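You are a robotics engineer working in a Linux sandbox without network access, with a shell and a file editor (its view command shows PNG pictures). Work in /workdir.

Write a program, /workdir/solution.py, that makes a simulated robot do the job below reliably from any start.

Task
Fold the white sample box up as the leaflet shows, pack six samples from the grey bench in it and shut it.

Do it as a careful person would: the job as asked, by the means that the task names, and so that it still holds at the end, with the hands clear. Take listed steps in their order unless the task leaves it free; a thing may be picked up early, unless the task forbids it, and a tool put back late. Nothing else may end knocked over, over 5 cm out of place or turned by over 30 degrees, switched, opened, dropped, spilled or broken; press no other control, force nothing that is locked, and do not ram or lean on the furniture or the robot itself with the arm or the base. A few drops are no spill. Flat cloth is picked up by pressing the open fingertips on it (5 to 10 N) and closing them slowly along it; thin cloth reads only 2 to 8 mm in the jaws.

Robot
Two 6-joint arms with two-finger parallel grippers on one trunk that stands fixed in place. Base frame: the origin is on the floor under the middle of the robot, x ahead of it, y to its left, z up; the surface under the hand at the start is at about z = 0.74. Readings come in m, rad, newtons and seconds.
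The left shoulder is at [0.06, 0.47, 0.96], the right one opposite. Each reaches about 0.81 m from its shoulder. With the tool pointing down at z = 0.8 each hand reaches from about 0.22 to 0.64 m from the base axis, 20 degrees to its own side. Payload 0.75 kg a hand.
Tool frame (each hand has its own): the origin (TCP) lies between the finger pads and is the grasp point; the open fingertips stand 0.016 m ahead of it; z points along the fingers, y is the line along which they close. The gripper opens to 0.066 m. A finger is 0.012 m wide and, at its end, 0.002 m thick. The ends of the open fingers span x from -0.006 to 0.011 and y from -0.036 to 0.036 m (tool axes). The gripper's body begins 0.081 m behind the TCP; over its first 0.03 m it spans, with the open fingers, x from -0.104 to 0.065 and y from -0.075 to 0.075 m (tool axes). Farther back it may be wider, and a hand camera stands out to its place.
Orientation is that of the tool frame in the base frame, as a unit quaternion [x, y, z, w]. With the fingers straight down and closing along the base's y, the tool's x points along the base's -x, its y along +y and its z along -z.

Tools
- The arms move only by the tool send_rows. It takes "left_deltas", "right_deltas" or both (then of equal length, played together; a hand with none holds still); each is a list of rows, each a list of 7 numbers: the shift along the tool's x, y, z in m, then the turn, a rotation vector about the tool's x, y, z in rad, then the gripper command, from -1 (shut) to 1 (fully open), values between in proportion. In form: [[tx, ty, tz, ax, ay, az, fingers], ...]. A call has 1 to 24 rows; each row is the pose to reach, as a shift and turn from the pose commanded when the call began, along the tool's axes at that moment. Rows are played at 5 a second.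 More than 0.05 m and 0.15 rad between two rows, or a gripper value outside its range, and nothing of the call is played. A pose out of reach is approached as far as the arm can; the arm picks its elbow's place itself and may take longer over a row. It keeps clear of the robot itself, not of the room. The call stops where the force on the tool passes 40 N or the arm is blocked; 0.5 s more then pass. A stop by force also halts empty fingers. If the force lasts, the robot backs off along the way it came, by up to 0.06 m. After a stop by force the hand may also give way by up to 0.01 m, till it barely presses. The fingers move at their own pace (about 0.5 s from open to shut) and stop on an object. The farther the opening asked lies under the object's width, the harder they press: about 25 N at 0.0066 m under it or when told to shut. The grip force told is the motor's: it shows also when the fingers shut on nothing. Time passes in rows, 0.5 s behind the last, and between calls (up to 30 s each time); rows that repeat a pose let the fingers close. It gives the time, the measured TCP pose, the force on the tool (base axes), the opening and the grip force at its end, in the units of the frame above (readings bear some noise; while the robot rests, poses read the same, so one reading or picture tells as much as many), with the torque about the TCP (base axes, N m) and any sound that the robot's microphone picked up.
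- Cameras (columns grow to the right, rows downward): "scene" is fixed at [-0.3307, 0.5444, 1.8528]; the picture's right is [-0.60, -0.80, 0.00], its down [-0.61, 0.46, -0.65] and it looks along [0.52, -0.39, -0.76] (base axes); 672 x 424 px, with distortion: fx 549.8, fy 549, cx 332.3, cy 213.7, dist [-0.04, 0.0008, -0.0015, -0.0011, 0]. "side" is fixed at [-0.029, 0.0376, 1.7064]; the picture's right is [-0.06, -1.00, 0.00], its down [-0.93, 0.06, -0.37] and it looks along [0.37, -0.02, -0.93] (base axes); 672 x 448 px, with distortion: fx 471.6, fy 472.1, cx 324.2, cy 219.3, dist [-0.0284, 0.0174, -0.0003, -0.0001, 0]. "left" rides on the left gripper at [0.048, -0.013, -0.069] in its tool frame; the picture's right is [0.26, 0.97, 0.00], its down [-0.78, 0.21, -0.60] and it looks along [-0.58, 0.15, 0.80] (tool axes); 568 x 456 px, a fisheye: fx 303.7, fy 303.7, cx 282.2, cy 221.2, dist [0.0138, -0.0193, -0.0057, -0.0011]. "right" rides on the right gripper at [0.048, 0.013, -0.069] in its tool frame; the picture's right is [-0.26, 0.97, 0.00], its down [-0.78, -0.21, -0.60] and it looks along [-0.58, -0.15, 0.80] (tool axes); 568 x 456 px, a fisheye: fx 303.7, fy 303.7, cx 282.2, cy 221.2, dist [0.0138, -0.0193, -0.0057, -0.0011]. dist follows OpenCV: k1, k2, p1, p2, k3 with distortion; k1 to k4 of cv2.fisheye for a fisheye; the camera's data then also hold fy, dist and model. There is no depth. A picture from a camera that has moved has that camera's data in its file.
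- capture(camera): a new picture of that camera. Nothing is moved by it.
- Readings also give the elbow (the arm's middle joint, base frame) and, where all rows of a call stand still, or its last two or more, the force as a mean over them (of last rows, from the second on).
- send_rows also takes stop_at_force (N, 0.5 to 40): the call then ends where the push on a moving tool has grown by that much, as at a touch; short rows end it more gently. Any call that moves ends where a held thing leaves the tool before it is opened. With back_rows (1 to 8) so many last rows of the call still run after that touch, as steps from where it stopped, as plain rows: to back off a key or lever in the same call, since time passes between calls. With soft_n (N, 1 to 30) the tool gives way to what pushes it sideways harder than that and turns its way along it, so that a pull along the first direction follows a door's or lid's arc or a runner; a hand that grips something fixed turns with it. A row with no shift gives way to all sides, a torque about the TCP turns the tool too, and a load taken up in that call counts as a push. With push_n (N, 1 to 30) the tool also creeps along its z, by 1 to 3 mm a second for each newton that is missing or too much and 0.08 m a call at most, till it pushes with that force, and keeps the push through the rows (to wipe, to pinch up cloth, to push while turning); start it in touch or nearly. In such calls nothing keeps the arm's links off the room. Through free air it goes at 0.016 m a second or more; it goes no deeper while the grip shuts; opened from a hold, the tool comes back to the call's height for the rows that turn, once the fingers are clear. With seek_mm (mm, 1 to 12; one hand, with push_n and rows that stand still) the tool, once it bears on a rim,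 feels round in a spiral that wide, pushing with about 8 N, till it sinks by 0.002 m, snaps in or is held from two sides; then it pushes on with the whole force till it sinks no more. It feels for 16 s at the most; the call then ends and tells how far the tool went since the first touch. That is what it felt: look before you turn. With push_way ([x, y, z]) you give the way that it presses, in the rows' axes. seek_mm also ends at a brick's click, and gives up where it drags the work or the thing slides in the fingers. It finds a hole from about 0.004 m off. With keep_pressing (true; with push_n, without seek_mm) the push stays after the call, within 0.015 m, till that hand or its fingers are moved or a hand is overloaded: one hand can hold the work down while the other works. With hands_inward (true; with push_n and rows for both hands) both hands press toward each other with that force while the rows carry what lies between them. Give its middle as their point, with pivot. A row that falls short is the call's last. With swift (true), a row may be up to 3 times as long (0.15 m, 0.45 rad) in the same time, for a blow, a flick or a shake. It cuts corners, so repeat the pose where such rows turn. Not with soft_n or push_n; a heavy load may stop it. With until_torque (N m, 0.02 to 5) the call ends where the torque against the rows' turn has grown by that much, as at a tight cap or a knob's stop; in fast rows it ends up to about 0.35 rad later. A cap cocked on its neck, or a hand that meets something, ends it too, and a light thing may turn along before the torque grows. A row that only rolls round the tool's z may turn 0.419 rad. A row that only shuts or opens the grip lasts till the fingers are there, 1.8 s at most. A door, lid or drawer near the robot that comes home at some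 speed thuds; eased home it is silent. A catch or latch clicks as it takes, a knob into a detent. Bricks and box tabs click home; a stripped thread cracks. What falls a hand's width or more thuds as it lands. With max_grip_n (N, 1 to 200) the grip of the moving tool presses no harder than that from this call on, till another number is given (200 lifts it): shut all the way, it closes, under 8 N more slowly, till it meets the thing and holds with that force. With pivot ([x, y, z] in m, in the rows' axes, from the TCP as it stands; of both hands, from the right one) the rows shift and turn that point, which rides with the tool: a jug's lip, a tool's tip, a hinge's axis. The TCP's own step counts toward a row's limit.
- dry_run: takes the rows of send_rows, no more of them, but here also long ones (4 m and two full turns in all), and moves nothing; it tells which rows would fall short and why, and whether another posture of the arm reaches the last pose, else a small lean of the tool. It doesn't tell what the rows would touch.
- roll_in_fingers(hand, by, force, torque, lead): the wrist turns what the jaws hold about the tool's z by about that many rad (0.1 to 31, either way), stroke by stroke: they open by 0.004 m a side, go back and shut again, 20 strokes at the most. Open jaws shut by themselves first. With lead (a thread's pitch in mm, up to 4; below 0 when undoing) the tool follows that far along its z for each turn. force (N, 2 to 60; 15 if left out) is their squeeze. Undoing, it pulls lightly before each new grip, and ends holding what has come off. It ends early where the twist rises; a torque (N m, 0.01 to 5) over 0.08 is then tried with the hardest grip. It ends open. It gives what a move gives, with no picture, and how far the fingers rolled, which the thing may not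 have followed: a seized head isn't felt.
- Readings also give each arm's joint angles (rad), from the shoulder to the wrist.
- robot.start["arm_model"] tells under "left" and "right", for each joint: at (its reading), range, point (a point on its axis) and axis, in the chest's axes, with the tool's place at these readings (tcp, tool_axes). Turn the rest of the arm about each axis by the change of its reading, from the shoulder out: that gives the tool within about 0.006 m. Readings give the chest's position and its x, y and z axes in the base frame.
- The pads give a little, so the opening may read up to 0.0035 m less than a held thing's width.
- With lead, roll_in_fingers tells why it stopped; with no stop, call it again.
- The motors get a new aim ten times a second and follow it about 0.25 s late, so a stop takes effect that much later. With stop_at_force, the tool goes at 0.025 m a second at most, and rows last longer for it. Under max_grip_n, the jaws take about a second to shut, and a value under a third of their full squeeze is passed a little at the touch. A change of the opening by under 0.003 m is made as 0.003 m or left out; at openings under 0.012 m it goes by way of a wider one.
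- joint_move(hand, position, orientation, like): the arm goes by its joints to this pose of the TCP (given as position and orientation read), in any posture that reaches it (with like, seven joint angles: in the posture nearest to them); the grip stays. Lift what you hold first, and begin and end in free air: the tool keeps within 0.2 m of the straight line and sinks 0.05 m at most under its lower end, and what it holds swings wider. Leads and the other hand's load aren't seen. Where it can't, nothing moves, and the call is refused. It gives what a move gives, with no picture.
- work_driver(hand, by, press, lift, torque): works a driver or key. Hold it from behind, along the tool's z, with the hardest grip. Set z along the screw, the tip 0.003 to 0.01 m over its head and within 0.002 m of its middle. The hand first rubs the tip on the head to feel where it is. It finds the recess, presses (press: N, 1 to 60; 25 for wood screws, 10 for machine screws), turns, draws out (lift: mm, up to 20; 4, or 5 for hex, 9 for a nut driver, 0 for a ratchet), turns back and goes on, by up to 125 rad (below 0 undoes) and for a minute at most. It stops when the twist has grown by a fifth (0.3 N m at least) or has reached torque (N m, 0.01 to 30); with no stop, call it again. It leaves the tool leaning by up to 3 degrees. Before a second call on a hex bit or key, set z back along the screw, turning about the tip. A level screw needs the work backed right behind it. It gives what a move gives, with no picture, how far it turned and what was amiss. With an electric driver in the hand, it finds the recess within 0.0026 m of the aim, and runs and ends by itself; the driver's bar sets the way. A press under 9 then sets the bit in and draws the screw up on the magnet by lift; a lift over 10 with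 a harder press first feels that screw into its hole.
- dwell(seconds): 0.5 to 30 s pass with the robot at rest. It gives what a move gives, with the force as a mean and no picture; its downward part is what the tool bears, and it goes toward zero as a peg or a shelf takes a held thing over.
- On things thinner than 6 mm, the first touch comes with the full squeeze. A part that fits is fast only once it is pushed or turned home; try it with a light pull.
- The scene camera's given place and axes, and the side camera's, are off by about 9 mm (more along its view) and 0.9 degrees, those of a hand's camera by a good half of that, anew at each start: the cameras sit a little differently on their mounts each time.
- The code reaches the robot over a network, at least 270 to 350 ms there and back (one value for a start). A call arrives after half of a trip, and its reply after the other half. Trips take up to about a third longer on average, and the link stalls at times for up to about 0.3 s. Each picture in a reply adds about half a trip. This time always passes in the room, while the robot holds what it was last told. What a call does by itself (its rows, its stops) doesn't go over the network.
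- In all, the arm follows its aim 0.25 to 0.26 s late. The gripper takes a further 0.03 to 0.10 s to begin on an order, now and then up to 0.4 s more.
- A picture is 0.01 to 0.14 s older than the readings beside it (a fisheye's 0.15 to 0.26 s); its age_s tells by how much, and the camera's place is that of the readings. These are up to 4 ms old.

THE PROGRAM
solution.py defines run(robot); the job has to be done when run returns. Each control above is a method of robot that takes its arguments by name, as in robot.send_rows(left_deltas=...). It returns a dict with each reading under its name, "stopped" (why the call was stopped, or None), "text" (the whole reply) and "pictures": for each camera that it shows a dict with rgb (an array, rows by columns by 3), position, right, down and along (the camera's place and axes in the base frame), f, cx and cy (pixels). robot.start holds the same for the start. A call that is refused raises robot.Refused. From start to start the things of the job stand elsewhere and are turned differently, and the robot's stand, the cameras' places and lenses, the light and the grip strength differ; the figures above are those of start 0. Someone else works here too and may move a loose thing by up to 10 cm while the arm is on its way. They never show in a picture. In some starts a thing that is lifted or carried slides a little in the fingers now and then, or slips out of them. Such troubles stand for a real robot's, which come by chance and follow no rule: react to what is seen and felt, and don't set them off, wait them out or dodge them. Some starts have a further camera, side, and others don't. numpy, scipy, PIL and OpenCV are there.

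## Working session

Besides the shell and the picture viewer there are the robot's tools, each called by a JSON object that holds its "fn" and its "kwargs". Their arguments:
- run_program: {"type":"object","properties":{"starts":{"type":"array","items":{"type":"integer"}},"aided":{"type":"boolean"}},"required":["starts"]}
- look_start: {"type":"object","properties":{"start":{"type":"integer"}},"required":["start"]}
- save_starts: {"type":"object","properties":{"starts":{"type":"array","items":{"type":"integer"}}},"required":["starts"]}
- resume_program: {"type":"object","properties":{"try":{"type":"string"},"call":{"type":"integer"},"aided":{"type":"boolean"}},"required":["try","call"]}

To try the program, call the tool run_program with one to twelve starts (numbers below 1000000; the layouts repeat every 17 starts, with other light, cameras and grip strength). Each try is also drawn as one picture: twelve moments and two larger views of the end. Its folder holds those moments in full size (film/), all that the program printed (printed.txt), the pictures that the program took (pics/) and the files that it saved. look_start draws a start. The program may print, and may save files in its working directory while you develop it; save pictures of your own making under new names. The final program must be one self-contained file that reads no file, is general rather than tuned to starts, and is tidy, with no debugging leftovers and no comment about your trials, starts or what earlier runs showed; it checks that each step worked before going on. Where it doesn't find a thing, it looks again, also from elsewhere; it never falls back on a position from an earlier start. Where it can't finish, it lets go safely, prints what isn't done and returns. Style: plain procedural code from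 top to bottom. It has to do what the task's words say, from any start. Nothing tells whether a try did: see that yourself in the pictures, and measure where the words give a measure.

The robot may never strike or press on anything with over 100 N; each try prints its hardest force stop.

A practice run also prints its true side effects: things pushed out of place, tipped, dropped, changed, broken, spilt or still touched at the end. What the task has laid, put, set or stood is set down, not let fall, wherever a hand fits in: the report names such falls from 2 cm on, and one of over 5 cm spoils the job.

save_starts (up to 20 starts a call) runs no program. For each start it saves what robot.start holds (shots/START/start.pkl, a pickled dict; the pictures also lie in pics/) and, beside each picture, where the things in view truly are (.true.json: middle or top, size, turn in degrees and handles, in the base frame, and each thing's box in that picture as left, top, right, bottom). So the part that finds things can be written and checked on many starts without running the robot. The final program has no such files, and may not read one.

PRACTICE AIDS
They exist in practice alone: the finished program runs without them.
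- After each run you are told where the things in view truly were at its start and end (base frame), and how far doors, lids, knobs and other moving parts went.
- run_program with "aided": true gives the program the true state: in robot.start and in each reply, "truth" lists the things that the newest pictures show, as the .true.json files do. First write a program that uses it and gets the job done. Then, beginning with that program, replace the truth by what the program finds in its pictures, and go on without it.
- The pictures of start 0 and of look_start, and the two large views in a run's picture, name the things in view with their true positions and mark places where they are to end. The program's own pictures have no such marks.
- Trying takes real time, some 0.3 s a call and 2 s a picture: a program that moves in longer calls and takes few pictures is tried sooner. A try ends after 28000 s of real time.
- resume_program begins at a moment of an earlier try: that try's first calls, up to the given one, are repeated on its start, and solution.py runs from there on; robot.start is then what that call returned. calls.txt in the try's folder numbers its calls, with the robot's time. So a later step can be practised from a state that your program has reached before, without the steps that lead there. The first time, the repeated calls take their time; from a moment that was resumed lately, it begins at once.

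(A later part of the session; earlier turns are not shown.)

```bash
cd /workdir; grep -v "^[0-9]* ##" runs/079_start102/trace.txt | awk '$1<=52 || $1>=225' | cut -c1-175 | head -64
```

```text
0 == survey 0
9 #3 travel<withdraw box 417,175,29 |r 331,-379,240 lag 1,1,-0 w65.9 g0 F6,3,1
15 #15 look left find_box:9 170/173 err 1,0,2.3  0.1s
20 #18 look left view:2 95/100 err 5,3,0.8  0.1s
25 #21 look left view:2 136/141 err 5,3,0.8  0.1s
29 #24 look left view:2 121/125 err 6,3,0.2  0.1s
34 #27 look left view:2 142/147 err 7,3,0.2  0.1s
41 #31 look right view:2 71/125 err 11,9,1.1  0.1s
45 #34 look right view:2 56/159 err 11,9,1.1  0.1s
49 #37 look right view:2 80/165 err 11,9,1.1  0.1s
49 survey ok
49 == clear_bench 0
228 #118 look left shift_box:12 151/153 err 1,-1,1.1  0.1s
244 #122 slide:14 box 397,110,2 |l 105,158,26 lag -3,-1,-2 w65.9 g0 F-1,1,-4 |r -37,-38,30 lag 1,1,-1 w65.9 g0 F9,8,-5
252 #126 look left shift_box:12 144/146 err 1,-2,0.3  0.1s
260 #130 look right pin:10 61/149 err 1,-2,0.3  0.1s
265 #131 pin:12 box 397,109,2 |r -95,10,6 lag -2,0,0 w0.0 g26 F6,10,20
270 #132 travel<rub_up box 397,108,2 |l 117,59,34 lag -1,-1,1 w55.9 g0 F3,-1,2
270 #134 look left rub_up:17 107/119 err 0,2,0.4  0.1s
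272 #135 rub_up:19  |l 117,59,10 lag -1,-1,2 w55.9 g0 F1,-2,4 |r -95,9,6 lag -2,-0,0 w0.0 g26 F6,10,23
278 #139 rub_up:24 box 396,108,2 |l 118,59,4 lag 0,-1,1 w55.9 g0 F-4,2,5 |r -96,9,6 lag -3,-1,0 w0.0 g26 F5,9,23
279 #140 rub_up:25  |l 117,60,4 lag -1,-0,1 w50.2 g3 F10,-3,6 |r -96,9,6 lag -3,-1,0 w0.0 g26 F5,8,23
281 #141 rub_up:27  |l 118,60,4 lag 1,0,1 w47.3 g4 F1,2,19 |r -96,9,6 lag -3,-1,0 w0.0 g26 F5,8,24
284 #142 rub_up:28 box 393,109,2 t10 ls=10 fw=2 bw=3 rs=9 |l 110,63,49 lag -1,3,-4 w46.7 g4 F18,-8,-5 |r -97,9,8 lag -4,-1,2 w0.0 g26 F3,4,28
287 #143 rub_up:30 box 395,108,3 ls=1 bw=0 rs=0 |l 56,58,134 lag -10,-2,-8 w17.8 g0 F8,-7,-2 |r -98,8,6 lag -5,-2,0 w0.0 g26 F3,5,25
289 #144 rub_up:31  |l 104,53,8 lag -14,-7,-3 w0.0 g0 F-13,8,3 |r -98,7,6 lag -5,-2,0 w0.0 g26 F3,5,26
291 #145 rub_up:33  |l 116,61,30 lag -1,1,-1 w65.9 g0 F-2,0,-5 |r -98,7,6 lag -5,-2,0 w0.0 g26 F3,5,25
293 #146 unpin:3 box 395,108,2 |r -95,10,24 lag -2,0,-1 w0.0 g26 F6,10,-5
303 #150 look left start_sides:9 141/151 err 0,0,1.4  0.6s
303 start_sides SETBACK the near side stayed flat
308 #151 let_go:5  |l -8,-0,202 lag 0,1,1 w65.9 g0 F-10,12,-4
310 #152 let_go:5  |r -107,-490,240 lag -1,1,0 w20.0 g0 F2,1,-0
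316 #158 look left find_box:9 203/208 err -0,1,1.4  0.1s
316 == start_sides 1
325 #162 look right pin:10 65/145 err -0,1,1.4  0.1s
330 #163 pin:12  |r -96,10,6 lag -3,-0,0 w0.0 g26 F4,8,21
334 #164 travel<rub_up box 395,108,3 |l 116,59,34 lag -1,-1,1 w55.9 g0 F2,-1,3
334 #166 look left rub_up:17 101/118 err -0,2,0.4  0.1s
337 #167 rub_up:19  |l 116,59,8 lag -2,-1,0 w55.9 g0 F-2,0,2 |r -96,9,6 lag -3,-1,0 w0.0 g25 F3,6,24
342 #171 rub_up:24  |l 117,61,4 lag -0,1,1 w56.2 g1 F-8,5,6 |r -97,9,6 lag -3,-1,0 w0.0 g26 F3,5,23
344 #172 rub_up:25  |l 116,61,4 lag -2,1,1 w50.5 g3 F4,1,6 |r -97,9,6 lag -3,-1,0 w0.0 g25 F3,5,24
345 #173 rub_up:27 box 394,108,3 |l 116,61,4 lag -1,1,1 w50.5 g2 F5,1,22 |r -97,9,6 lag -3,-1,-0 w0.0 g25 F3,6,23
348 #174 rub_up:28 box 391,109,3 t11 ls=12 bw=3 rs=8 |l 109,64,52 lag -1,4,-5 w47.3 g3 F17,-7,-4 |r -99,9,7 lag -5,-1,2 w0.0 g25 F3,4,28
351 #175 rub_up:30 box 393,108,3 ls=4 fw=0 bw=0 rs=1 |l 49,57,142 lag -9,-3,-8 w25.4 g0 F8,-8,-1 |r -99,8,6 lag -5,-2,-0 w0.0 g26 F4,4,26
353 #176 rub_up:31  |l 103,54,7 lag -14,-6,-3 w0.0 g16 F-13,8,2 |r -99,8,6 lag -5,-2,-0 w0.0 g26 F3,4,26
355 #177 rub_up:33  |l 118,60,29 lag 1,0,-2 w65.9 g0 F0,-0,-4 |r -99,7,6 lag -5,-2,-0 w0.0 g26 F2,4,27
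357 #178 unpin:3 box 394,109,3 |r -95,8,23 lag -2,-2,-3 w0.0 g26 F7,10,-6
367 #182 look left start_sides:9 147/149 err 0,1,1.3  0.6s
367 start_sides SETBACK the near side stayed flat
372 #183 let_go:5  |l -10,-2,200 lag 0,1,-1 w65.9 g0 F-7,11,-3
374 #184 let_go:5  |r -113,-492,240 lag -0,0,0 w20.0 g0 F3,1,-1
379 #190 look left find_box:9 211/214 err -0,1,1.2  0.1s
379 == start_sides 2
394 #193 slide:14 box 409,124,0 |l 29,204,27 lag -1,1,-2 w65.9 g0 F-0,2,-5 |r 5,-27,30 lag 2,-1,-1 w65.9 g0 F6,12,-6
401 #197 look left shift_box:12 141/142 err -0,1,0.7  0.1s
409 #199 slide:14 box 396,115,0 |l -13,39,28 lag -1,1,-1 w65.9 g0 F-1,1,-6
411 #202 look left shift_box:12 140/143 err -1,1,0.8  0.1s
420 #206 look right pin:10 55/145 err -1,1,0.8  0.1s
425 #207 pin:12 box 395,115,0 |r -97,10,6 lag -4,0,1 w0.0 g26 F2,3,21
429 #208 travel<rub_up box 395,114,0 |l 117,60,33 lag -0,-0,0 w55.9 g0 F3,-1,3
429 #210 look left rub_up:17 105/118 err 0,2,0.8  0.1s
432 #211 rub_up:19  |l 116,60,9 lag -1,-0,1 w55.9 g0 F2,-3,3 |r -97,9,6 lag -4,-0,0 w0.0 g26 F3,4,22
437 #215 rub_up:24  |l 119,60,4 lag 1,-0,1 w55.9 g0 F-3,1,6 |r -98,9,6 lag -4,-1,0 w0.0 g26 F2,5,22
439 #216 rub_up:25  |l 116,60,4 lag -2,0,1 w51.3 g3 F-4,5,5 |r -98,9,6 lag -4,-1,0 w0.0 g26 F2,5,24
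```

```bash
cd /workdir && wc -l src/*.py && cat pv.py && cat tmp/v.py
```

```text
  241 src/a_geom.py
  284 src/b_see.py
   95 src/bb_find.py
  258 src/c_move.py
  112 src/d_look.py
  103 src/e_samples.py
  331 src/f_tray.py
  316 src/g_lid.py
   55 src/h_run.py
  214 src/x_dev.py
 2009 total
# offline perception helpers: load(run,start) -> list of picture records; setup(e) -> pic; draw(pic,x); sheet(ims,cols)
import glob,pickle,sys,time
exec(''.join(open(f).read() for f in sorted(glob.glob('/workdir/src/[a-w]*_*.py'))))
np.set_printoptions(precision=1,suppress=True,linewidth=200)
AB={n:''.join(w[0] for w in n.split()) for n in NAMES}
def load(run,start):
    L=pickle.load(open(f'/workdir/runs/{run:03d}_start{start}/log.pkl','rb'))
    for i,e in enumerate(L): e['id']=f'{run}:{start}:{i}'
    return L
def runs(lo=65,hi=999):
    out=[]
    for f in sorted(glob.glob('/workdir/runs/*_start*/log.pkl')):
        r,s=f.split('/')[-2].split('_start')
        if lo<=int(r)<=hi: out.append((int(r),int(s)))
    return out
def get(id):
    r,s,i=map(int,id.split(':')); return load(r,s)[i]
def DOUBT(e):
    return e['doubts'] if 'doubts' in e else {k:[v[0]]+stages(*v,step=2.5) for k,v in DOUBT0(e).items()}
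def DOUBT0(e):
    u=e.get('unsure',()); d={}; f=fold_angles(e['x'])
    if 'wall top' in u: return {tuple(FRONT):np.array([(0,0,0),(12,0,0),(15,20,5),(25,40,12),(50,50,40),(50,40,70),(52,55,75),(90,80,100)])}
    if e['who'].startswith('fold_sides'): return {(s,s[:-4]+'front ear',s[:-4]+'back ear'):np.array([(10,0,0),(72,0,0),(94,-43,-43),(100,-43,-43)]) for s in SIDES}
    if e['who'].startswith('fold_front:'): return {('front wall',):np.array([(0,),(20,)])}
    if e['who'].startswith('shut'): return {tuple(LID+WINGS+['lid flap']):np.array([(33,0,48,48,56),(50,25,48,48,56),(52,55,50,50,56),(90,50,88,88,56),(90,80,88,88,70),(90,92,88,88,88)])}
    return {(n,):np.array([(-45,),(100,)] if 'ear' in n else [(0,),(48,)] if n in SIDES+LID else [(0,),(70,)]) for n in u}
def setup(e):
    S.update(x=e['x'].copy(),P=e['P'].astype(float),mount=e['mount'],q=dict(e['q']),reply=e['reply'],pins={},doubts=DOUBT(e))
    return prepare(e['pic']['camera'],dict(e['pic'],rgb=cv2.imdecode(e['png'],1)))
def draw(pic,x,label='',k=1,mask=False):
    im=cv2.resize((255*(pic['rgb'][...,::-1]/255.)**0.8).astype(np.uint8),None,fx=k,fy=k,interpolation=cv2.INTER_CUBIC)
    if x is not None:
      ed=box_edges(pic,x)
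      if len(ed[0]):
        miss,c=nearest_edges(pic,ed,3)
        for p,m,cc,l in zip(ed[0],miss,c,ed[4]):
            col=((255,128,0) if l==l else (0,255,0)) if cc>FAINT and abs(m)<1.2 else ((255,0,255) if l==l else (0,0,255))
            cv2.circle(im,tuple(np.round(((p+.5)*k-.5)*16).astype(int)),20,col,-1,cv2.LINE_AA,4)
    cv2.putText(im,label,(3,14),0,0.5,(0,255,255),1)
    return im
def sheet(ims,cols,scale=1.0):
    from mont import montage
    montage(ims,cols,scale,out='/workdir/tmp/a.png',labels=['']*len(ims))
exec(open('/workdir/pv.py').read())
ims=[]
for id in sys.argv[3:]:
    e=get(id); pic=setup(e); res=match_box(pic,S['doubts'])
    ims.append(draw(pic,res['x'],id+' '+e['who']))
sheet(ims,int(sys.argv[1]),float(sys.argv[2]))
```

```bash
cd /workdir && cat src/a_geom.py src/b_see.py
```

```text
"""Fold the sample box as its leaflet shows, pack the six samples in it and shut it."""
import re

import cv2
import numpy as np
from scipy import ndimage
from scipy.spatial.transform import Rotation

HANDS = ("left", "right")
BENCH = 0.74
CARD = 0.003
MM = 0.001
X, Y, Z = np.eye(3)
S = {}


class Setback(Exception):
    """A step did not go as planned."""


def expect(condition, trouble):
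    if not condition:
        raise Setback(trouble)


# ---------------------------------------------------------------- frames

def turn(axis, degrees):
    return Rotation.from_rotvec(np.radians(degrees) * np.asarray(axis, float)).as_matrix()


def frame(R=np.eye(3), p=(0, 0, 0)):
    T = np.eye(4)
    T[:3, :3], T[:3, 3] = R, p
    return T


def inv(T):
    return frame(T[:3, :3].T, -T[:3, :3].T @ T[:3, 3])


def put(T, points):
    return np.asarray(points, float) @ T[:3, :3].T + T[:3, 3]


def unit(v):
    return np.asarray(v, float) / (np.linalg.norm(v, axis=-1, keepdims=True) + 1e-12)


def spin(v):
    return cv2.Rodrigues(np.array(v, float))[0]


def rotvec(R):
    return Rotation.from_matrix(R).as_rotvec()


def small(e):
    """The frame of a rotation vector and a shift."""
    return frame(spin(e[:3]), e[3:])


def about(point, axis, degrees):
    R = turn(axis, degrees)
    return frame(R, point - R @ point)


def shifted(T, by):
    return frame(T[:3, :3], T[:3, 3] + by)


def blend(A, B, t):
    return frame(A[:3, :3] @ spin(t * rotvec(A[:3, :3].T @ B[:3, :3])), A[:3, 3] * (1 - t) + B[:3, 3] * t)


def stages(*stops, step=5):
    """Even steps through a list of tuples of numbers."""
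    return [p for a, b in zip(stops, stops[1:]) for p in np.linspace(a, b, int(abs(np.subtract(b, a)).max() / step) + 2)[1:]]


def twists(T):
    """The six motions of a frame about and along its own axes, as columns (turn, speed at the origin)."""
    axes = T[:3, :3].T
    return np.r_[np.c_[axes, np.cross(T[:3, 3], axes)], np.c_[0 * axes, axes]].T


# ---------------------------------------------------------------- arms

SIGN = {"left": np.array([-1, 1, 1, -1, 1, -1.0]), "right": np.ones(6)}
SHOULDER = {"left": np.array([0.06, 0.47, 0.96]), "right": np.array([0.06, -0.47, 0.96])}
LOW = np.array([-3.05, -1.81, 0.2, -3.05, -1.83, -3.05])
HIGH = np.array([3.05, 1.22, 3.1, 3.05, 2.19, 3.05])
FLANGE = frame([[0, 0, 1], [0, 1, 0], [-1, 0, 0]], [0.1998, 0, 0])
AXES = (Z, Y, Y, X, Y, X)
LINKS = (np.eye(4), frame(turn(Y, -90), [0.06, 0, 0.3]), frame(p=[0.3, 0, 0]), np.eye(4), np.eye(4), FLANGE)
GIVE = np.array([0.012, 0.0038, 0.0044, 0.03, 0.02, 0.05])
TIP = np.array([0.0035, 0, 0.016])
JAW = 0.066


def chain(hand, q, errors=np.zeros(42)):
    """The frames before each joint and that of the tool; each carries six small errors."""
    T, frames = frame(p=SHOULDER[hand]), []
    for j, angle in enumerate(q * SIGN[hand]):
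        T = T @ small(errors[6 * j:6 * j + 6])
        frames.append(T)
        T = T @ frame(spin(AXES[j] * angle)) @ LINKS[j]
    return frames + [T @ small(errors[36:42])]


def joints_for(hand, T, like=None):
    """Joint angles for a tool pose (the nearest stretch if out of reach); the wrist is turned as in `like`."""
    R = T[:3, :3] @ FLANGE[:3, :3].T
    w = T[:3, 3] - R[:, 0] * FLANGE[0, 3] - SHOULDER[hand]
    upper, crook = np.hypot(0.06, 0.3), np.arctan2(0.06, 0.3)
    d = np.clip(np.linalg.norm(w), 0.02, upper + 0.29999)
    waist = np.arctan2(w[1], w[0])
    lift = np.arctan2(np.hypot(w[0], w[1]), w[2]) - np.arccos((upper ** 2 + d * d - 0.09) / (2 * upper * d)) - crook
    elbow = np.pi - np.arccos((upper ** 2 + 0.09 - d * d) / (0.6 * upper)) + crook
    M = (spin(Z * waist) @ spin(Y * (lift + elbow - np.pi / 2))).T @ R
    roll, pitch, twist = np.arctan2(M[1, 0], -M[2, 0]), np.arccos(np.clip(M[0, 0], -1, 1)), np.arctan2(M[0, 1], M[0, 2])
    q = np.array([waist, lift, elbow, roll, pitch, twist]) * SIGN[hand]
    flipped = q - np.pi * np.sign(q) * [0, 0, 0, 1, 0, 1] - 2 * q * [0, 0, 0, 0, 1, 0]
    return q if like is None or abs(q - like).sum() <= abs(flipped - like).sum() else flipped


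def slack(q):
    """How far the joints are from their nearest limit, in rad."""
    return min((q - LOW).min(), (HIGH - q).min())


# balls (x, y, z, radius) that cover one finger and the rest of a hand, in the tool frame
FINGER_BALLS = np.array([(3.5 * (back < 30) + way * min(17, 2 + 0.2 * back), 0.8 + min(0.27 * back, 17), 16 - back, min(4.5 + 0.22 * back, 17))
                         for back in (2, 7, 13, 20, 28, 38, 50, 64, 78) for way in (-1, 0, 1)]) * MM
HAND_BALLS = np.array([(0, y, -90, 25) for y in (-56, -28, 0, 28, 56)] +
                      [(50, 0, -74, 22), (-45, 0, -105, 22), (-85, 0, -105, 27), (0, 0, -135, 40), (0, 0, -185, 40)]) * MM


def arm_balls(hand, q, opening):
    """Balls that cover an arm, in the base frame."""
    frames = chain(hand, q, S["x"][SLOT[hand]])
    finger = FINGER_BALLS + [0, opening / 2, 0, 0]
    balls = np.vstack([finger, finger * [1, -1, 1, 1], HAND_BALLS])
    links = np.vstack([np.linspace(frames[a][:3, 3], frames[b][:3, 3], 7) for a, b in ((1, 2), (2, 4))])
    return np.r_[np.c_[put(frames[-1], balls[:, :3]), balls[:, 3]], np.c_[links, np.full(len(links), 0.042)]]


# ---------------------------------------------------------------- the box (mm, as it lies flat)

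def mirrored(points):
    return [(-x, y) for x, y in points[::-1]]


def symmetric(points):
    return points + mirrored(points)


SIDE = [(96.5, -78.5), (141.4, -78.5), (141.4, 78.5), (96.5, 78.5)]
FRONT_EAR = [(99.5, -135.6), (130.1, -135.6), (139.5, -117.1), (139.5, -78.5), (99.5, -78.5)]
BACK_EAR = [(99.5, 78.5), (139.4, 78.5), (139.4, 111), (129.3, 130.8), (99.5, 130.8)]
WING = [(92.5, 133.9), (100.3, 136.7), (109.4, 143.6), (118.4, 155.4), (128.7, 174.6), (128.7, 258.4), (92.5, 272.5)]
# name: parent, a point of the crease, its axis, the outline
PANELS = {
    "base": (None, (0, 0), Z, symmetric([(96.5, -81.5), (96.5, 81.5)])),
    "left side": ("base", (-96.5, 0), Y, mirrored(SIDE)),
    "right side": ("base", (96.5, 0), -Y, SIDE),
    "left front ear": ("left side", (0, -78.5), -X, mirrored(FRONT_EAR)),
    "right front ear": ("right side", (0, -78.5), -X, FRONT_EAR),
    "left back ear": ("left side", (0, 78.5), X, mirrored(BACK_EAR)),
    "right back ear": ("right side", (0, 78.5), X, BACK_EAR),
    "front wall": ("base", (0, -81.5), -X, symmetric([(97.5, -126.5), (97.5, -81.5)])),
    "wall top": ("front wall", (0, -126.5), -X, symmetric([(94, -133.5), (94, -126.5)])),
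    "inner wall": ("wall top", (0, -133.5), -X, symmetric([(90.8, -175.5), (93.6, -133.5)])),
    "back wall": ("base", (0, 81.5), X, symmetric([(96.5, 81.5), (96.5, 126.5)])),
    "lid": ("back wall", (0, 126.5), X, symmetric([(92.5, 126.5), (92.5, 279.5)])),
    "left lid wing": ("lid", (-92.5, 0), Y, mirrored(WING)),
    "right lid wing": ("lid", (92.5, 0), -Y, WING),
    "lid flap": ("lid", (0, 279.5), X, symmetric([(87, 279.5), (75.4, 315.6)])),
}
NAMES = list(PANELS)
FOLDS = NAMES[1:]
SIDES, FRONT_EARS, BACK_EARS, FRONT, LID, WINGS = FOLDS[:2], FOLDS[2:4], FOLDS[4:6], FOLDS[6:9], FOLDS[9:11], FOLDS[11:13]


def crease(name):
    """A point of the crease and its axis, in the flat blank."""
    _, (x, y), axis, _ = PANELS[name]
    return np.array([x * MM, y * MM, CARD / 2]), axis


def panel_frames(base, angles):
    """Where each panel has carried the flat blank's frame; angles in degrees by name."""
    frames = {"base": base}
    for name in FOLDS:
        frames[name] = frames[PANELS[name][0]] @ about(*crease(name), angles[name])
    return frames


def hangs_on(name, fold):
    return name is not None and (name == fold or hangs_on(PANELS[name][0], fold))


def rim_points():
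    """Points along every panel's outline: panel, place, outward normal, and whether they lie on a crease."""
    rows = []
    for index, name in enumerate(NAMES):
        corners = np.array(PANELS[name][3]) * MM
        creases = [crease(n) for n in FOLDS if name in (n, PANELS[n][0])]
        for a, b in zip(corners, np.roll(corners, -1, 0)):
            length = np.linalg.norm(b - a)
            way = (b - a) / length
            for s in np.linspace(0.0025, length - 0.0025, int(length / 0.005)) if length > 0.008 else []:
                p = np.r_[a + way * s, CARD / 2]
                joined = any(np.linalg.norm(np.cross(p - c, axis)) < 1e-4 for c, axis in creases)
                if name == "inner wall" and p[1] < -0.175:
                    if min(abs(abs(p[0]) - 0.0345), abs(abs(p[0]) - 0.0705)) < 0.003:
                        continue
                    p[1] -= CARD * (0.0345 < abs(p[0]) < 0.0705)
                rows.append([index, *p, way[1], -way[0], 0, joined])
    rows = np.array(rows)
    return rows[:, 0].astype(int), rows[:, 1:4], rows[:, 4:7], rows[:, 7] > 0


RIM_PANEL, RIM_PLACE, RIM_NORMAL, RIM_CREASE = rim_points()
CARRIES = np.array([[hangs_on(name, fold) for fold in FOLDS] for name in NAMES])


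def first_hit(frames, eye, ways, skip=None):
    """For rays from the eye: the distance to the first panel met (inf if none) and its index."""
    best, which = np.full(len(ways), np.inf), np.full(len(ways), -1)
    for index, name in enumerate(NAMES):
        T = frames[name]
        o, d = put(inv(T), eye), ways @ T[:3, :3]
        t = (CARD / 2 - o[2]) / (d[:, 2] + 1e-12)
        at = o[:2] + t[:, None] * d[:, :2]
        corners = np.array(PANELS[name][3]) * MM
        edges = np.roll(corners, -1, 0) - corners
        inside = ((at[:, None, 1] - corners[:, 1]) * edges[:, 0] >= (at[:, None, 0] - corners[:, 0]) * edges[:, 1]).all(1)
        nearer = inside & (t > 0) & (t < best) & (skip != index)
        best[nearer], which[nearer] = t[nearer], index
    return best, which


# ---------------------------------------------------------------- cameras

def given_pose(pic):
    axes = np.array([pic["right"], pic["down"], pic["along"]]).T
    return frame(Rotation.from_matrix(axes).as_matrix(), pic["position"])


def project(pic, eye, points):
    """Pixels of base-frame points; NaN outside the lens's field."""
    c, k = put(inv(eye), points), pic["dist"]
    r = np.hypot(c[..., 0], c[..., 1]) + 1e-12
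    angle = np.arctan2(r, c[..., 2])
    if pic["model"] == "fisheye":
        scale = np.where(angle < 1.03, angle * np.polyval([k[3], k[2], k[1], k[0], 1], angle ** 2) / r, np.nan)
        x, y = c[..., 0] * scale, c[..., 1] * scale
    else:
        depth = np.where(angle < 0.95, c[..., 2], np.nan)
        a, b = c[..., 0] / depth, c[..., 1] / depth
        r2 = a * a + b * b
        scale = np.polyval([k[4], k[1], k[0], 1], r2)
        x = a * scale + 2 * k[2] * a * b + k[3] * (r2 + 2 * a * a)
        y = b * scale + k[2] * (r2 + 2 * b * b) + 2 * k[3] * a * b
    return np.stack([pic["f"] * x + pic["cx"], pic["fy"] * y + pic["cy"]], -1)


def pixel_slopes(pic, eye, points):
    """Pixels of points, and their change per metre along each base axis."""
    pixels = project(pic, eye, points)
    return pixels, np.stack([project(pic, eye, points + 1e-5 * a) - pixels for a in np.eye(3)], -1) / 1e-5


def sample(image, pixels):
    return ndimage.map_coordinates(image, np.nan_to_num(pixels[..., ::-1], nan=-9).T, order=1, cval=np.nan).T


# ---------------------------------------------------------------- one estimate of arms, cameras and box

SLOT = {"left": slice(0, 48), "right": slice(48, 96), "scene": slice(96, 102), "side": slice(102, 108),
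        "jitter": slice(108, 114), "box": slice(114, 120), "folds": slice(120, 134)}
FINGER_EDGES = np.array([[[8.7, 0.1, 16], [13.6, 10.5, -8.2]], [[-1.7, 0, 16], [6.6, 0.1, 16]],
                         [[-19.9, 5.3, -37.2], [-1.7, 0, 16]]]) * MM
FAINT = 0.07
WORK_AREA = np.mgrid[0.3:0.64:0.005, -0.42:0.5:0.005, BENCH:1].reshape(3, -1).T


def begin_estimate():
    arm = np.tile(np.r_[np.full(3, 0.006), np.full(3, 0.0012)], (8, 1))
    arm[:6, :3] += 0.04 * np.array(AXES)
    arm[0] += [0.008, 0.008, 0, 0.003, 0.003, 0.003]
    arm[7] = [0.008] * 3 + [0.004, 0.004, 0.008]
    fixed = [0.015] * 3 + [0.01] * 3
    spread = np.r_[arm.ravel(), arm.ravel(), fixed, fixed, np.zeros(6), 1e-4, 1e-4, 0.05, 0.02, 0.02, 1e-4, np.full(14, 0.002)]
    S["x"], S["P"] = np.zeros(len(spread)), np.diag(spread ** 2)


def loosen(index, spread):
    """Let some entries of the estimate have changed by about this much."""
    index = np.atleast_1d(np.arange(len(S["x"]))[index])
    S["P"][index, index] += np.square(spread)


def fold_slot(name):
    return SLOT["folds"].start + FOLDS.index(name)


def set_fold(name, degrees, spread):
    i = fold_slot(name)
    S["x"][i], S["P"][i], S["P"][:, i] = np.radians(degrees), 0, 0
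    loosen(i, np.radians(spread))


def box_pose(x=None):
    e = (S["x"] if x is None else x)[SLOT["box"]]
    return frame(spin(Z * e[2]) @ spin([e[0], e[1], 0]), e[3:] + BENCH * Z)


def fold_angles(x=None):
    return dict(zip(FOLDS, np.degrees((S["x"] if x is None else x)[SLOT["folds"]])))


def true_tool(hand, q):
    return chain(hand, q, S["x"][SLOT[hand]])[-1]


def eye_of(pic, x):
    """The camera's true pose, and how each entry of the estimate moves it."""
    name, motion = pic["camera"], np.zeros((6, len(x)))
    e = x[SLOT[name]]
    if name in HANDS:
        frames = chain(name, pic["joints"], e)
        frames.append(frames[-1] @ S["mount"][name] @ small(e[42:]))
    else:
        frames = [given_pose(pic) @ small(e)]
    motion[:, SLOT[name]] = np.hstack([twists(T) for T in frames])
    motion[:, SLOT["jitter"]] = twists(frames[-1])
    return frames[-1] @ small(x[SLOT["jitter"]]), motion


def prepare(name, pic):
    pic = dict(pic, camera=name, grey=cv2.GaussianBlur(pic["rgb"].min(2).astype(np.float32), (0, 0), 0.7))
    bench = sample(pic["grey"], project(pic, given_pose(pic), WORK_AREA))
    pic["white"], pic["shade"] = np.nanpercentile(np.r_[bench, 40], 98), np.log(pic["grey"] + 12)
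    if name in HANDS:
        pic["joints"] = joints_for(name, given_pose(pic) @ inv(S["mount"][name]), S["q"][name])
        pic["width"] = S["reply"][name + "_width"]
    pic["balls"] = np.vstack([arm_balls(hand, S["q"][hand], S["reply"][hand + "_width"]) for hand in HANDS])
    return pic


def hidden(pic, eye, points):
    """Which points the robot's own arms hide from the eye."""
    centres, radii = pic["balls"][:, :3] - eye, pic["balls"][:, 3]
    outside = np.linalg.norm(centres, axis=1) > radii + 0.012
    centres, radii, sight = centres[outside], radii[outside], points - eye
    along = np.clip(unit(sight) @ centres.T, 0, np.linalg.norm(sight, axis=1)[:, None])
    return ((centres ** 2).sum(1) - 2 * along * (unit(sight) @ centres.T) + along ** 2 < radii ** 2).any(1)


def box_edges(pic, x):
    """Where the card's white faces end in the picture, as the estimate x has it.

    Gives pixels, normals, their slopes by x, the panels, and how many pixels farther out the brown cut face ends.
    That last is NaN where lit card lies before the bench, so that nothing beyond it can be brighter."""
    eye, eye_motion = eye_of(pic, x)
    frames, origin = panel_frames(box_pose(x), fold_angles(x)), eye[:3, 3]
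    T = np.array([frames[name] for name in NAMES])[RIM_PANEL]
    middle = np.einsum("nij,nj->ni", T[:, :3, :3], RIM_PLACE) + T[:, :3, 3]
    outward, face, sight = np.einsum("nij,nj->ni", T[:, :3, :3], RIM_NORMAL), T[:, :3, 2], middle - origin
    face = face * -np.sign((face * sight).sum(1))[:, None]
    across = unit(np.cross(sight, np.cross(outward, face)))
    across *= np.sign((across * outward).sum(1))[:, None]
    distance = np.linalg.norm(sight, axis=1)
    pixel = distance / pic["f"]
    cut = np.maximum(0, -CARD * (face * across).sum(1)) * ~RIM_CREASE
    points = middle + np.where(RIM_CREASE[:, None], across, face) * CARD / 2
    behind = first_hit(frames, origin, unit(points + across * (cut + 2.5 * pixel)[:, None] - origin))[0] - distance
    keep = np.isinf(behind) | ~RIM_CREASE & (behind > np.where(cut > 0.9 * pixel, -0.006, 0.012))
    keep &= first_hit(frames, origin, unit(sight), RIM_PANEL)[0] > distance - 0.005 * RIM_CREASE - 0.001
    cut[np.isinf(behind) & (face[:, 2] > 0.75) & (unit(sight)[:, 2] < -0.4)] = np.nan
    pixels, slopes = pixel_slopes(pic, eye, points)
    height, width = pic["grey"].shape
    along = np.nan_to_num(np.einsum("nij,nj->ni", slopes, np.cross(outward, face)))
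    keep &= np.arange(len(keep)) * 0.618 % 1 < np.linalg.norm(along, axis=1) * 0.005 / 3
    keep &= (pixels > 4).all(1) & (pixels < [width - 5, height - 5]).all(1) & ~hidden(pic, origin, points)
    points, pixels, slopes, panel = points[keep], pixels[keep], slopes[keep], RIM_PANEL[keep]
    normals = unit(along[keep, ::-1] * [1, -1])
    normals *= np.sign(np.einsum("ni,nij,nj->n", normals, slopes, across[keep]))[:, None]
    pull = np.einsum("ni,nij->nj", normals, slopes)
    wrench = np.c_[np.cross(points, pull), pull]
    J = -wrench @ eye_motion
    J[:, SLOT["box"]] = wrench @ np.c_[twists(frames["base"])[:, :3], twists(np.eye(4))[:, 3:]]
    for j, name in enumerate(FOLDS):
        point, axis = crease(name)
        axis = frames[name][:3, :3] @ axis
        J[:, fold_slot(name)] = wrench @ np.r_[axis, np.cross(put(frames[name], point), axis)] * CARRIES[panel, j]
    return pixels, normals, J, panel, cut[keep] * (pull * across[keep]).sum(1)


def finger_edges(pic, x):
    """The outline of a hand's own open fingers in its camera."""
    name = pic["camera"]
    eye = S["mount"][name] @ small(x[SLOT[name]][42:])
    points, ways = [], []
    for side in (-1, 1):
        for a, b in FINGER_EDGES:
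            for t in np.linspace(0.15, 0.9, 10):
                points.append((a + (b - a) * t + Y * pic["width"] / 2) * [1, side, 1])
                ways.append((b - a) * [1, side, 1] * side)
    points = np.array(points)
    pixels, slopes = pixel_slopes(pic, eye, points)
    normals = unit(np.einsum("nij,nj->ni", slopes, ways)[:, ::-1] * [-1, 1])
    pull = np.einsum("ni,nij->nj", normals, slopes)
    J = np.zeros((len(points), len(x)))
    J[:, SLOT[name].stop - 6:SLOT[name].stop] = -np.c_[np.cross(points, pull), pull] @ twists(eye)
    return pixels, normals, J, np.full(len(points), -1), np.full(len(points), np.nan)


def contrasts(pic, edges, reach):
    """Offsets along the edges' normals, and for each how much the picture darkens there or brightens beyond the cut face."""
    pixels, normals, _, _, cut = edges
    offsets = np.arange(-reach - 0.5, reach + 0.6, 0.5)

    def shade(shift):
        return sample(pic["shade"], pixels[:, None] + (offsets + np.reshape(shift, (-1, 1)))[..., None] * normals[:, None])

    return offsets, np.fmax(shade(-1) - shade(1), 0) + np.fmax(shade(cut + 1) - shade(cut - 1), 0)


def nearest_edges(pic, edges, reach):
    """For each edge point the offset of its best match within reach, and that match's contrast."""
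    offsets, contrast = contrasts(pic, edges, reach)
    peaks = np.where((contrast >= np.roll(contrast, 1, 1)) & (contrast > np.roll(contrast, -1, 1)), contrast, 0)
    peaks[:, [0, -1]] = 0
    k, i = (peaks * (1 - 0.6 * (offsets / reach) ** 2)).argmax(1).clip(1, len(offsets) - 2), np.arange(len(peaks))
    a, b, c = contrast[i, k - 1], contrast[i, k], contrast[i, k + 1]
    return offsets[k] + np.clip(0.25 * (a - c) / (a - 2 * b + c - 1e-9), -0.5, 0.5), peaks[i, k]


def fit(pic, model, reaches, guess, noise=0.8):
    """Match a model's edges with the picture, from coarse to fine. Gives the new estimate and what matched."""
    prior, P = S["x"].copy(), S["P"].copy()
    jitter = SLOT["jitter"]
    prior[jitter], P[jitter], P[:, jitter] = 0, 0, 0
    P[jitter, jitter] = np.diag(np.square([0.0015] * 3 + [0.0004] * 3))
    x = guess
    for reach in reaches:
        edges = model(pic, x)
        J, panel = edges[2:4]
        if len(J) < 8:
            return dict(x=prior, P=P, panel=panel, good=np.zeros(len(panel), bool))
        miss, contrast = nearest_edges(pic, edges, reach)
        new = x
        for _ in range(4):
            weight = (contrast > FAINT) / (1 + ((miss - J @ (new - x)) / (reach / (2 if new is x else 5))) ** 2) / max(noise, reach / 5) ** 2
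            gain = np.linalg.solve(np.eye(len(x)) + P @ (J.T * weight) @ J, P)
            new = prior + gain @ (J.T @ (weight * (miss + J @ (x - prior))))
        good = (contrast > FAINT) & (abs(miss - J @ (new - x)) < 1.2)
        x = new
    return dict(x=x, P=(gain + gain.T) / 2, panel=panel, good=good)


def best_guess(pic, x, without=(), tries=1500):
    """Among estimates drawn from the uncertainty around x, the one whose edges best lie on the picture's."""
    edges = box_edges(pic, x)
    keep = ~CARRIES[edges[3]][:, [FOLDS.index(name) for name in without]].any(1)
    if keep.sum() < 8:
        return x
    offsets, contrast = contrasts(pic, [part[keep] for part in edges], 60)
    values, vectors = np.linalg.eigh(S["P"])
    draws = np.random.default_rng(0).normal(size=(len(values), tries)) * np.linspace(0, 1.3, tries)
    J, best = edges[2][keep] @ vectors * np.sqrt(values.clip(0)), np.zeros(len(values))
    for scale, blur in ((1, 8), (0.6, 6), (0.35, 4), (0.2, 3), (0.1, 2)):
        near = ndimage.gaussian_filter1d(ndimage.maximum_filter1d(np.clip(contrast / FAINT - 0.7, 0, 2), blur, 1), blur / 2, 1)
        steps = best[:, None] + draws * scale
        at = np.clip(np.round(2 * (J @ steps - offsets[0])), 0, len(offsets) - 1).astype(int)
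        best = steps[:, (np.take_along_axis(near, at, 1).sum(0) - ((np.linalg.pinv(J, 0.01) @ J @ steps) ** 2).sum(0)).argmax()]
    return x + vectors * np.sqrt(values.clip(0)) @ np.linalg.pinv(J, 0.01) @ J @ best


def best_folds(pic, x, names, choices):
    """The estimate x with these folds at that choice of angles which best explains the picture."""
    slots, scores, trials = [fold_slot(name) for name in names], [], []
    for angles in np.radians(choices):
        trial = x.copy()
        trial[slots] = angles
        miss, contrast = nearest_edges(pic, box_edges(pic, trial), 4)
        scores.append((np.clip(contrast / FAINT - 0.7, 0, 1) * np.exp(-(miss / 3) ** 2) - 0.35).sum() - 4 * abs(angles - x[slots]).max())
        trials.append(trial)
    return trials[np.argmax(scores)]


def match_box(pic, doubts):
    """The estimate brought into line with a picture. The doubts tell what other angles some folds may have, {names: choices}."""
    results = [fit(pic, box_edges, (8, 5, 3, 3), best_guess(pic, S["x"]))]
    if doubts:
        x = best_guess(pic, S["x"], sum(doubts, ()))
        for names, choices in doubts.items():
            x = best_folds(pic, x, names, choices)
            for name in names:
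                set_fold(name, fold_angles(x)[name], 4)
        results.append(fit(pic, box_edges, (8, 5, 3, 3), best_guess(pic, x)))
    return max(results, key=lambda result: (result["good"] - 0.35).sum())


def match_fingers(pic):
    """Learn from a hand's own dark fingers how its camera sits. False if they don't show well enough."""
    def darkening(x, reach):
        pixels, normals = finger_edges(pic, x)[:2]
        return np.nansum(np.clip(sample(pic["shade"], pixels - reach * normals) - sample(pic["shade"], pixels + reach * normals), -0.5, 0.5))

    stop, shifts = SLOT[pic["camera"]].stop, np.mgrid[-15:16:3, -15:16:3, -32:33:4].reshape(3, -1).T * MM
    guesses = np.tile(S["x"], (len(shifts), 1))
    guesses[:, stop - 3:stop] = shifts
    guesses = sorted(guesses, key=lambda x: darkening(x, 6))[-12:]
    result = max((fit(pic, finger_edges, (8, 5, 3, 3), x, 1) for x in guesses), key=lambda result: darkening(result["x"], 2) + result["good"].sum())
    if result["good"].mean() > 0.85:
        accept(result)
    return result["good"].mean() > 0.85


def accept(result):
    S["x"], S["P"] = result["x"], result["P"]
```

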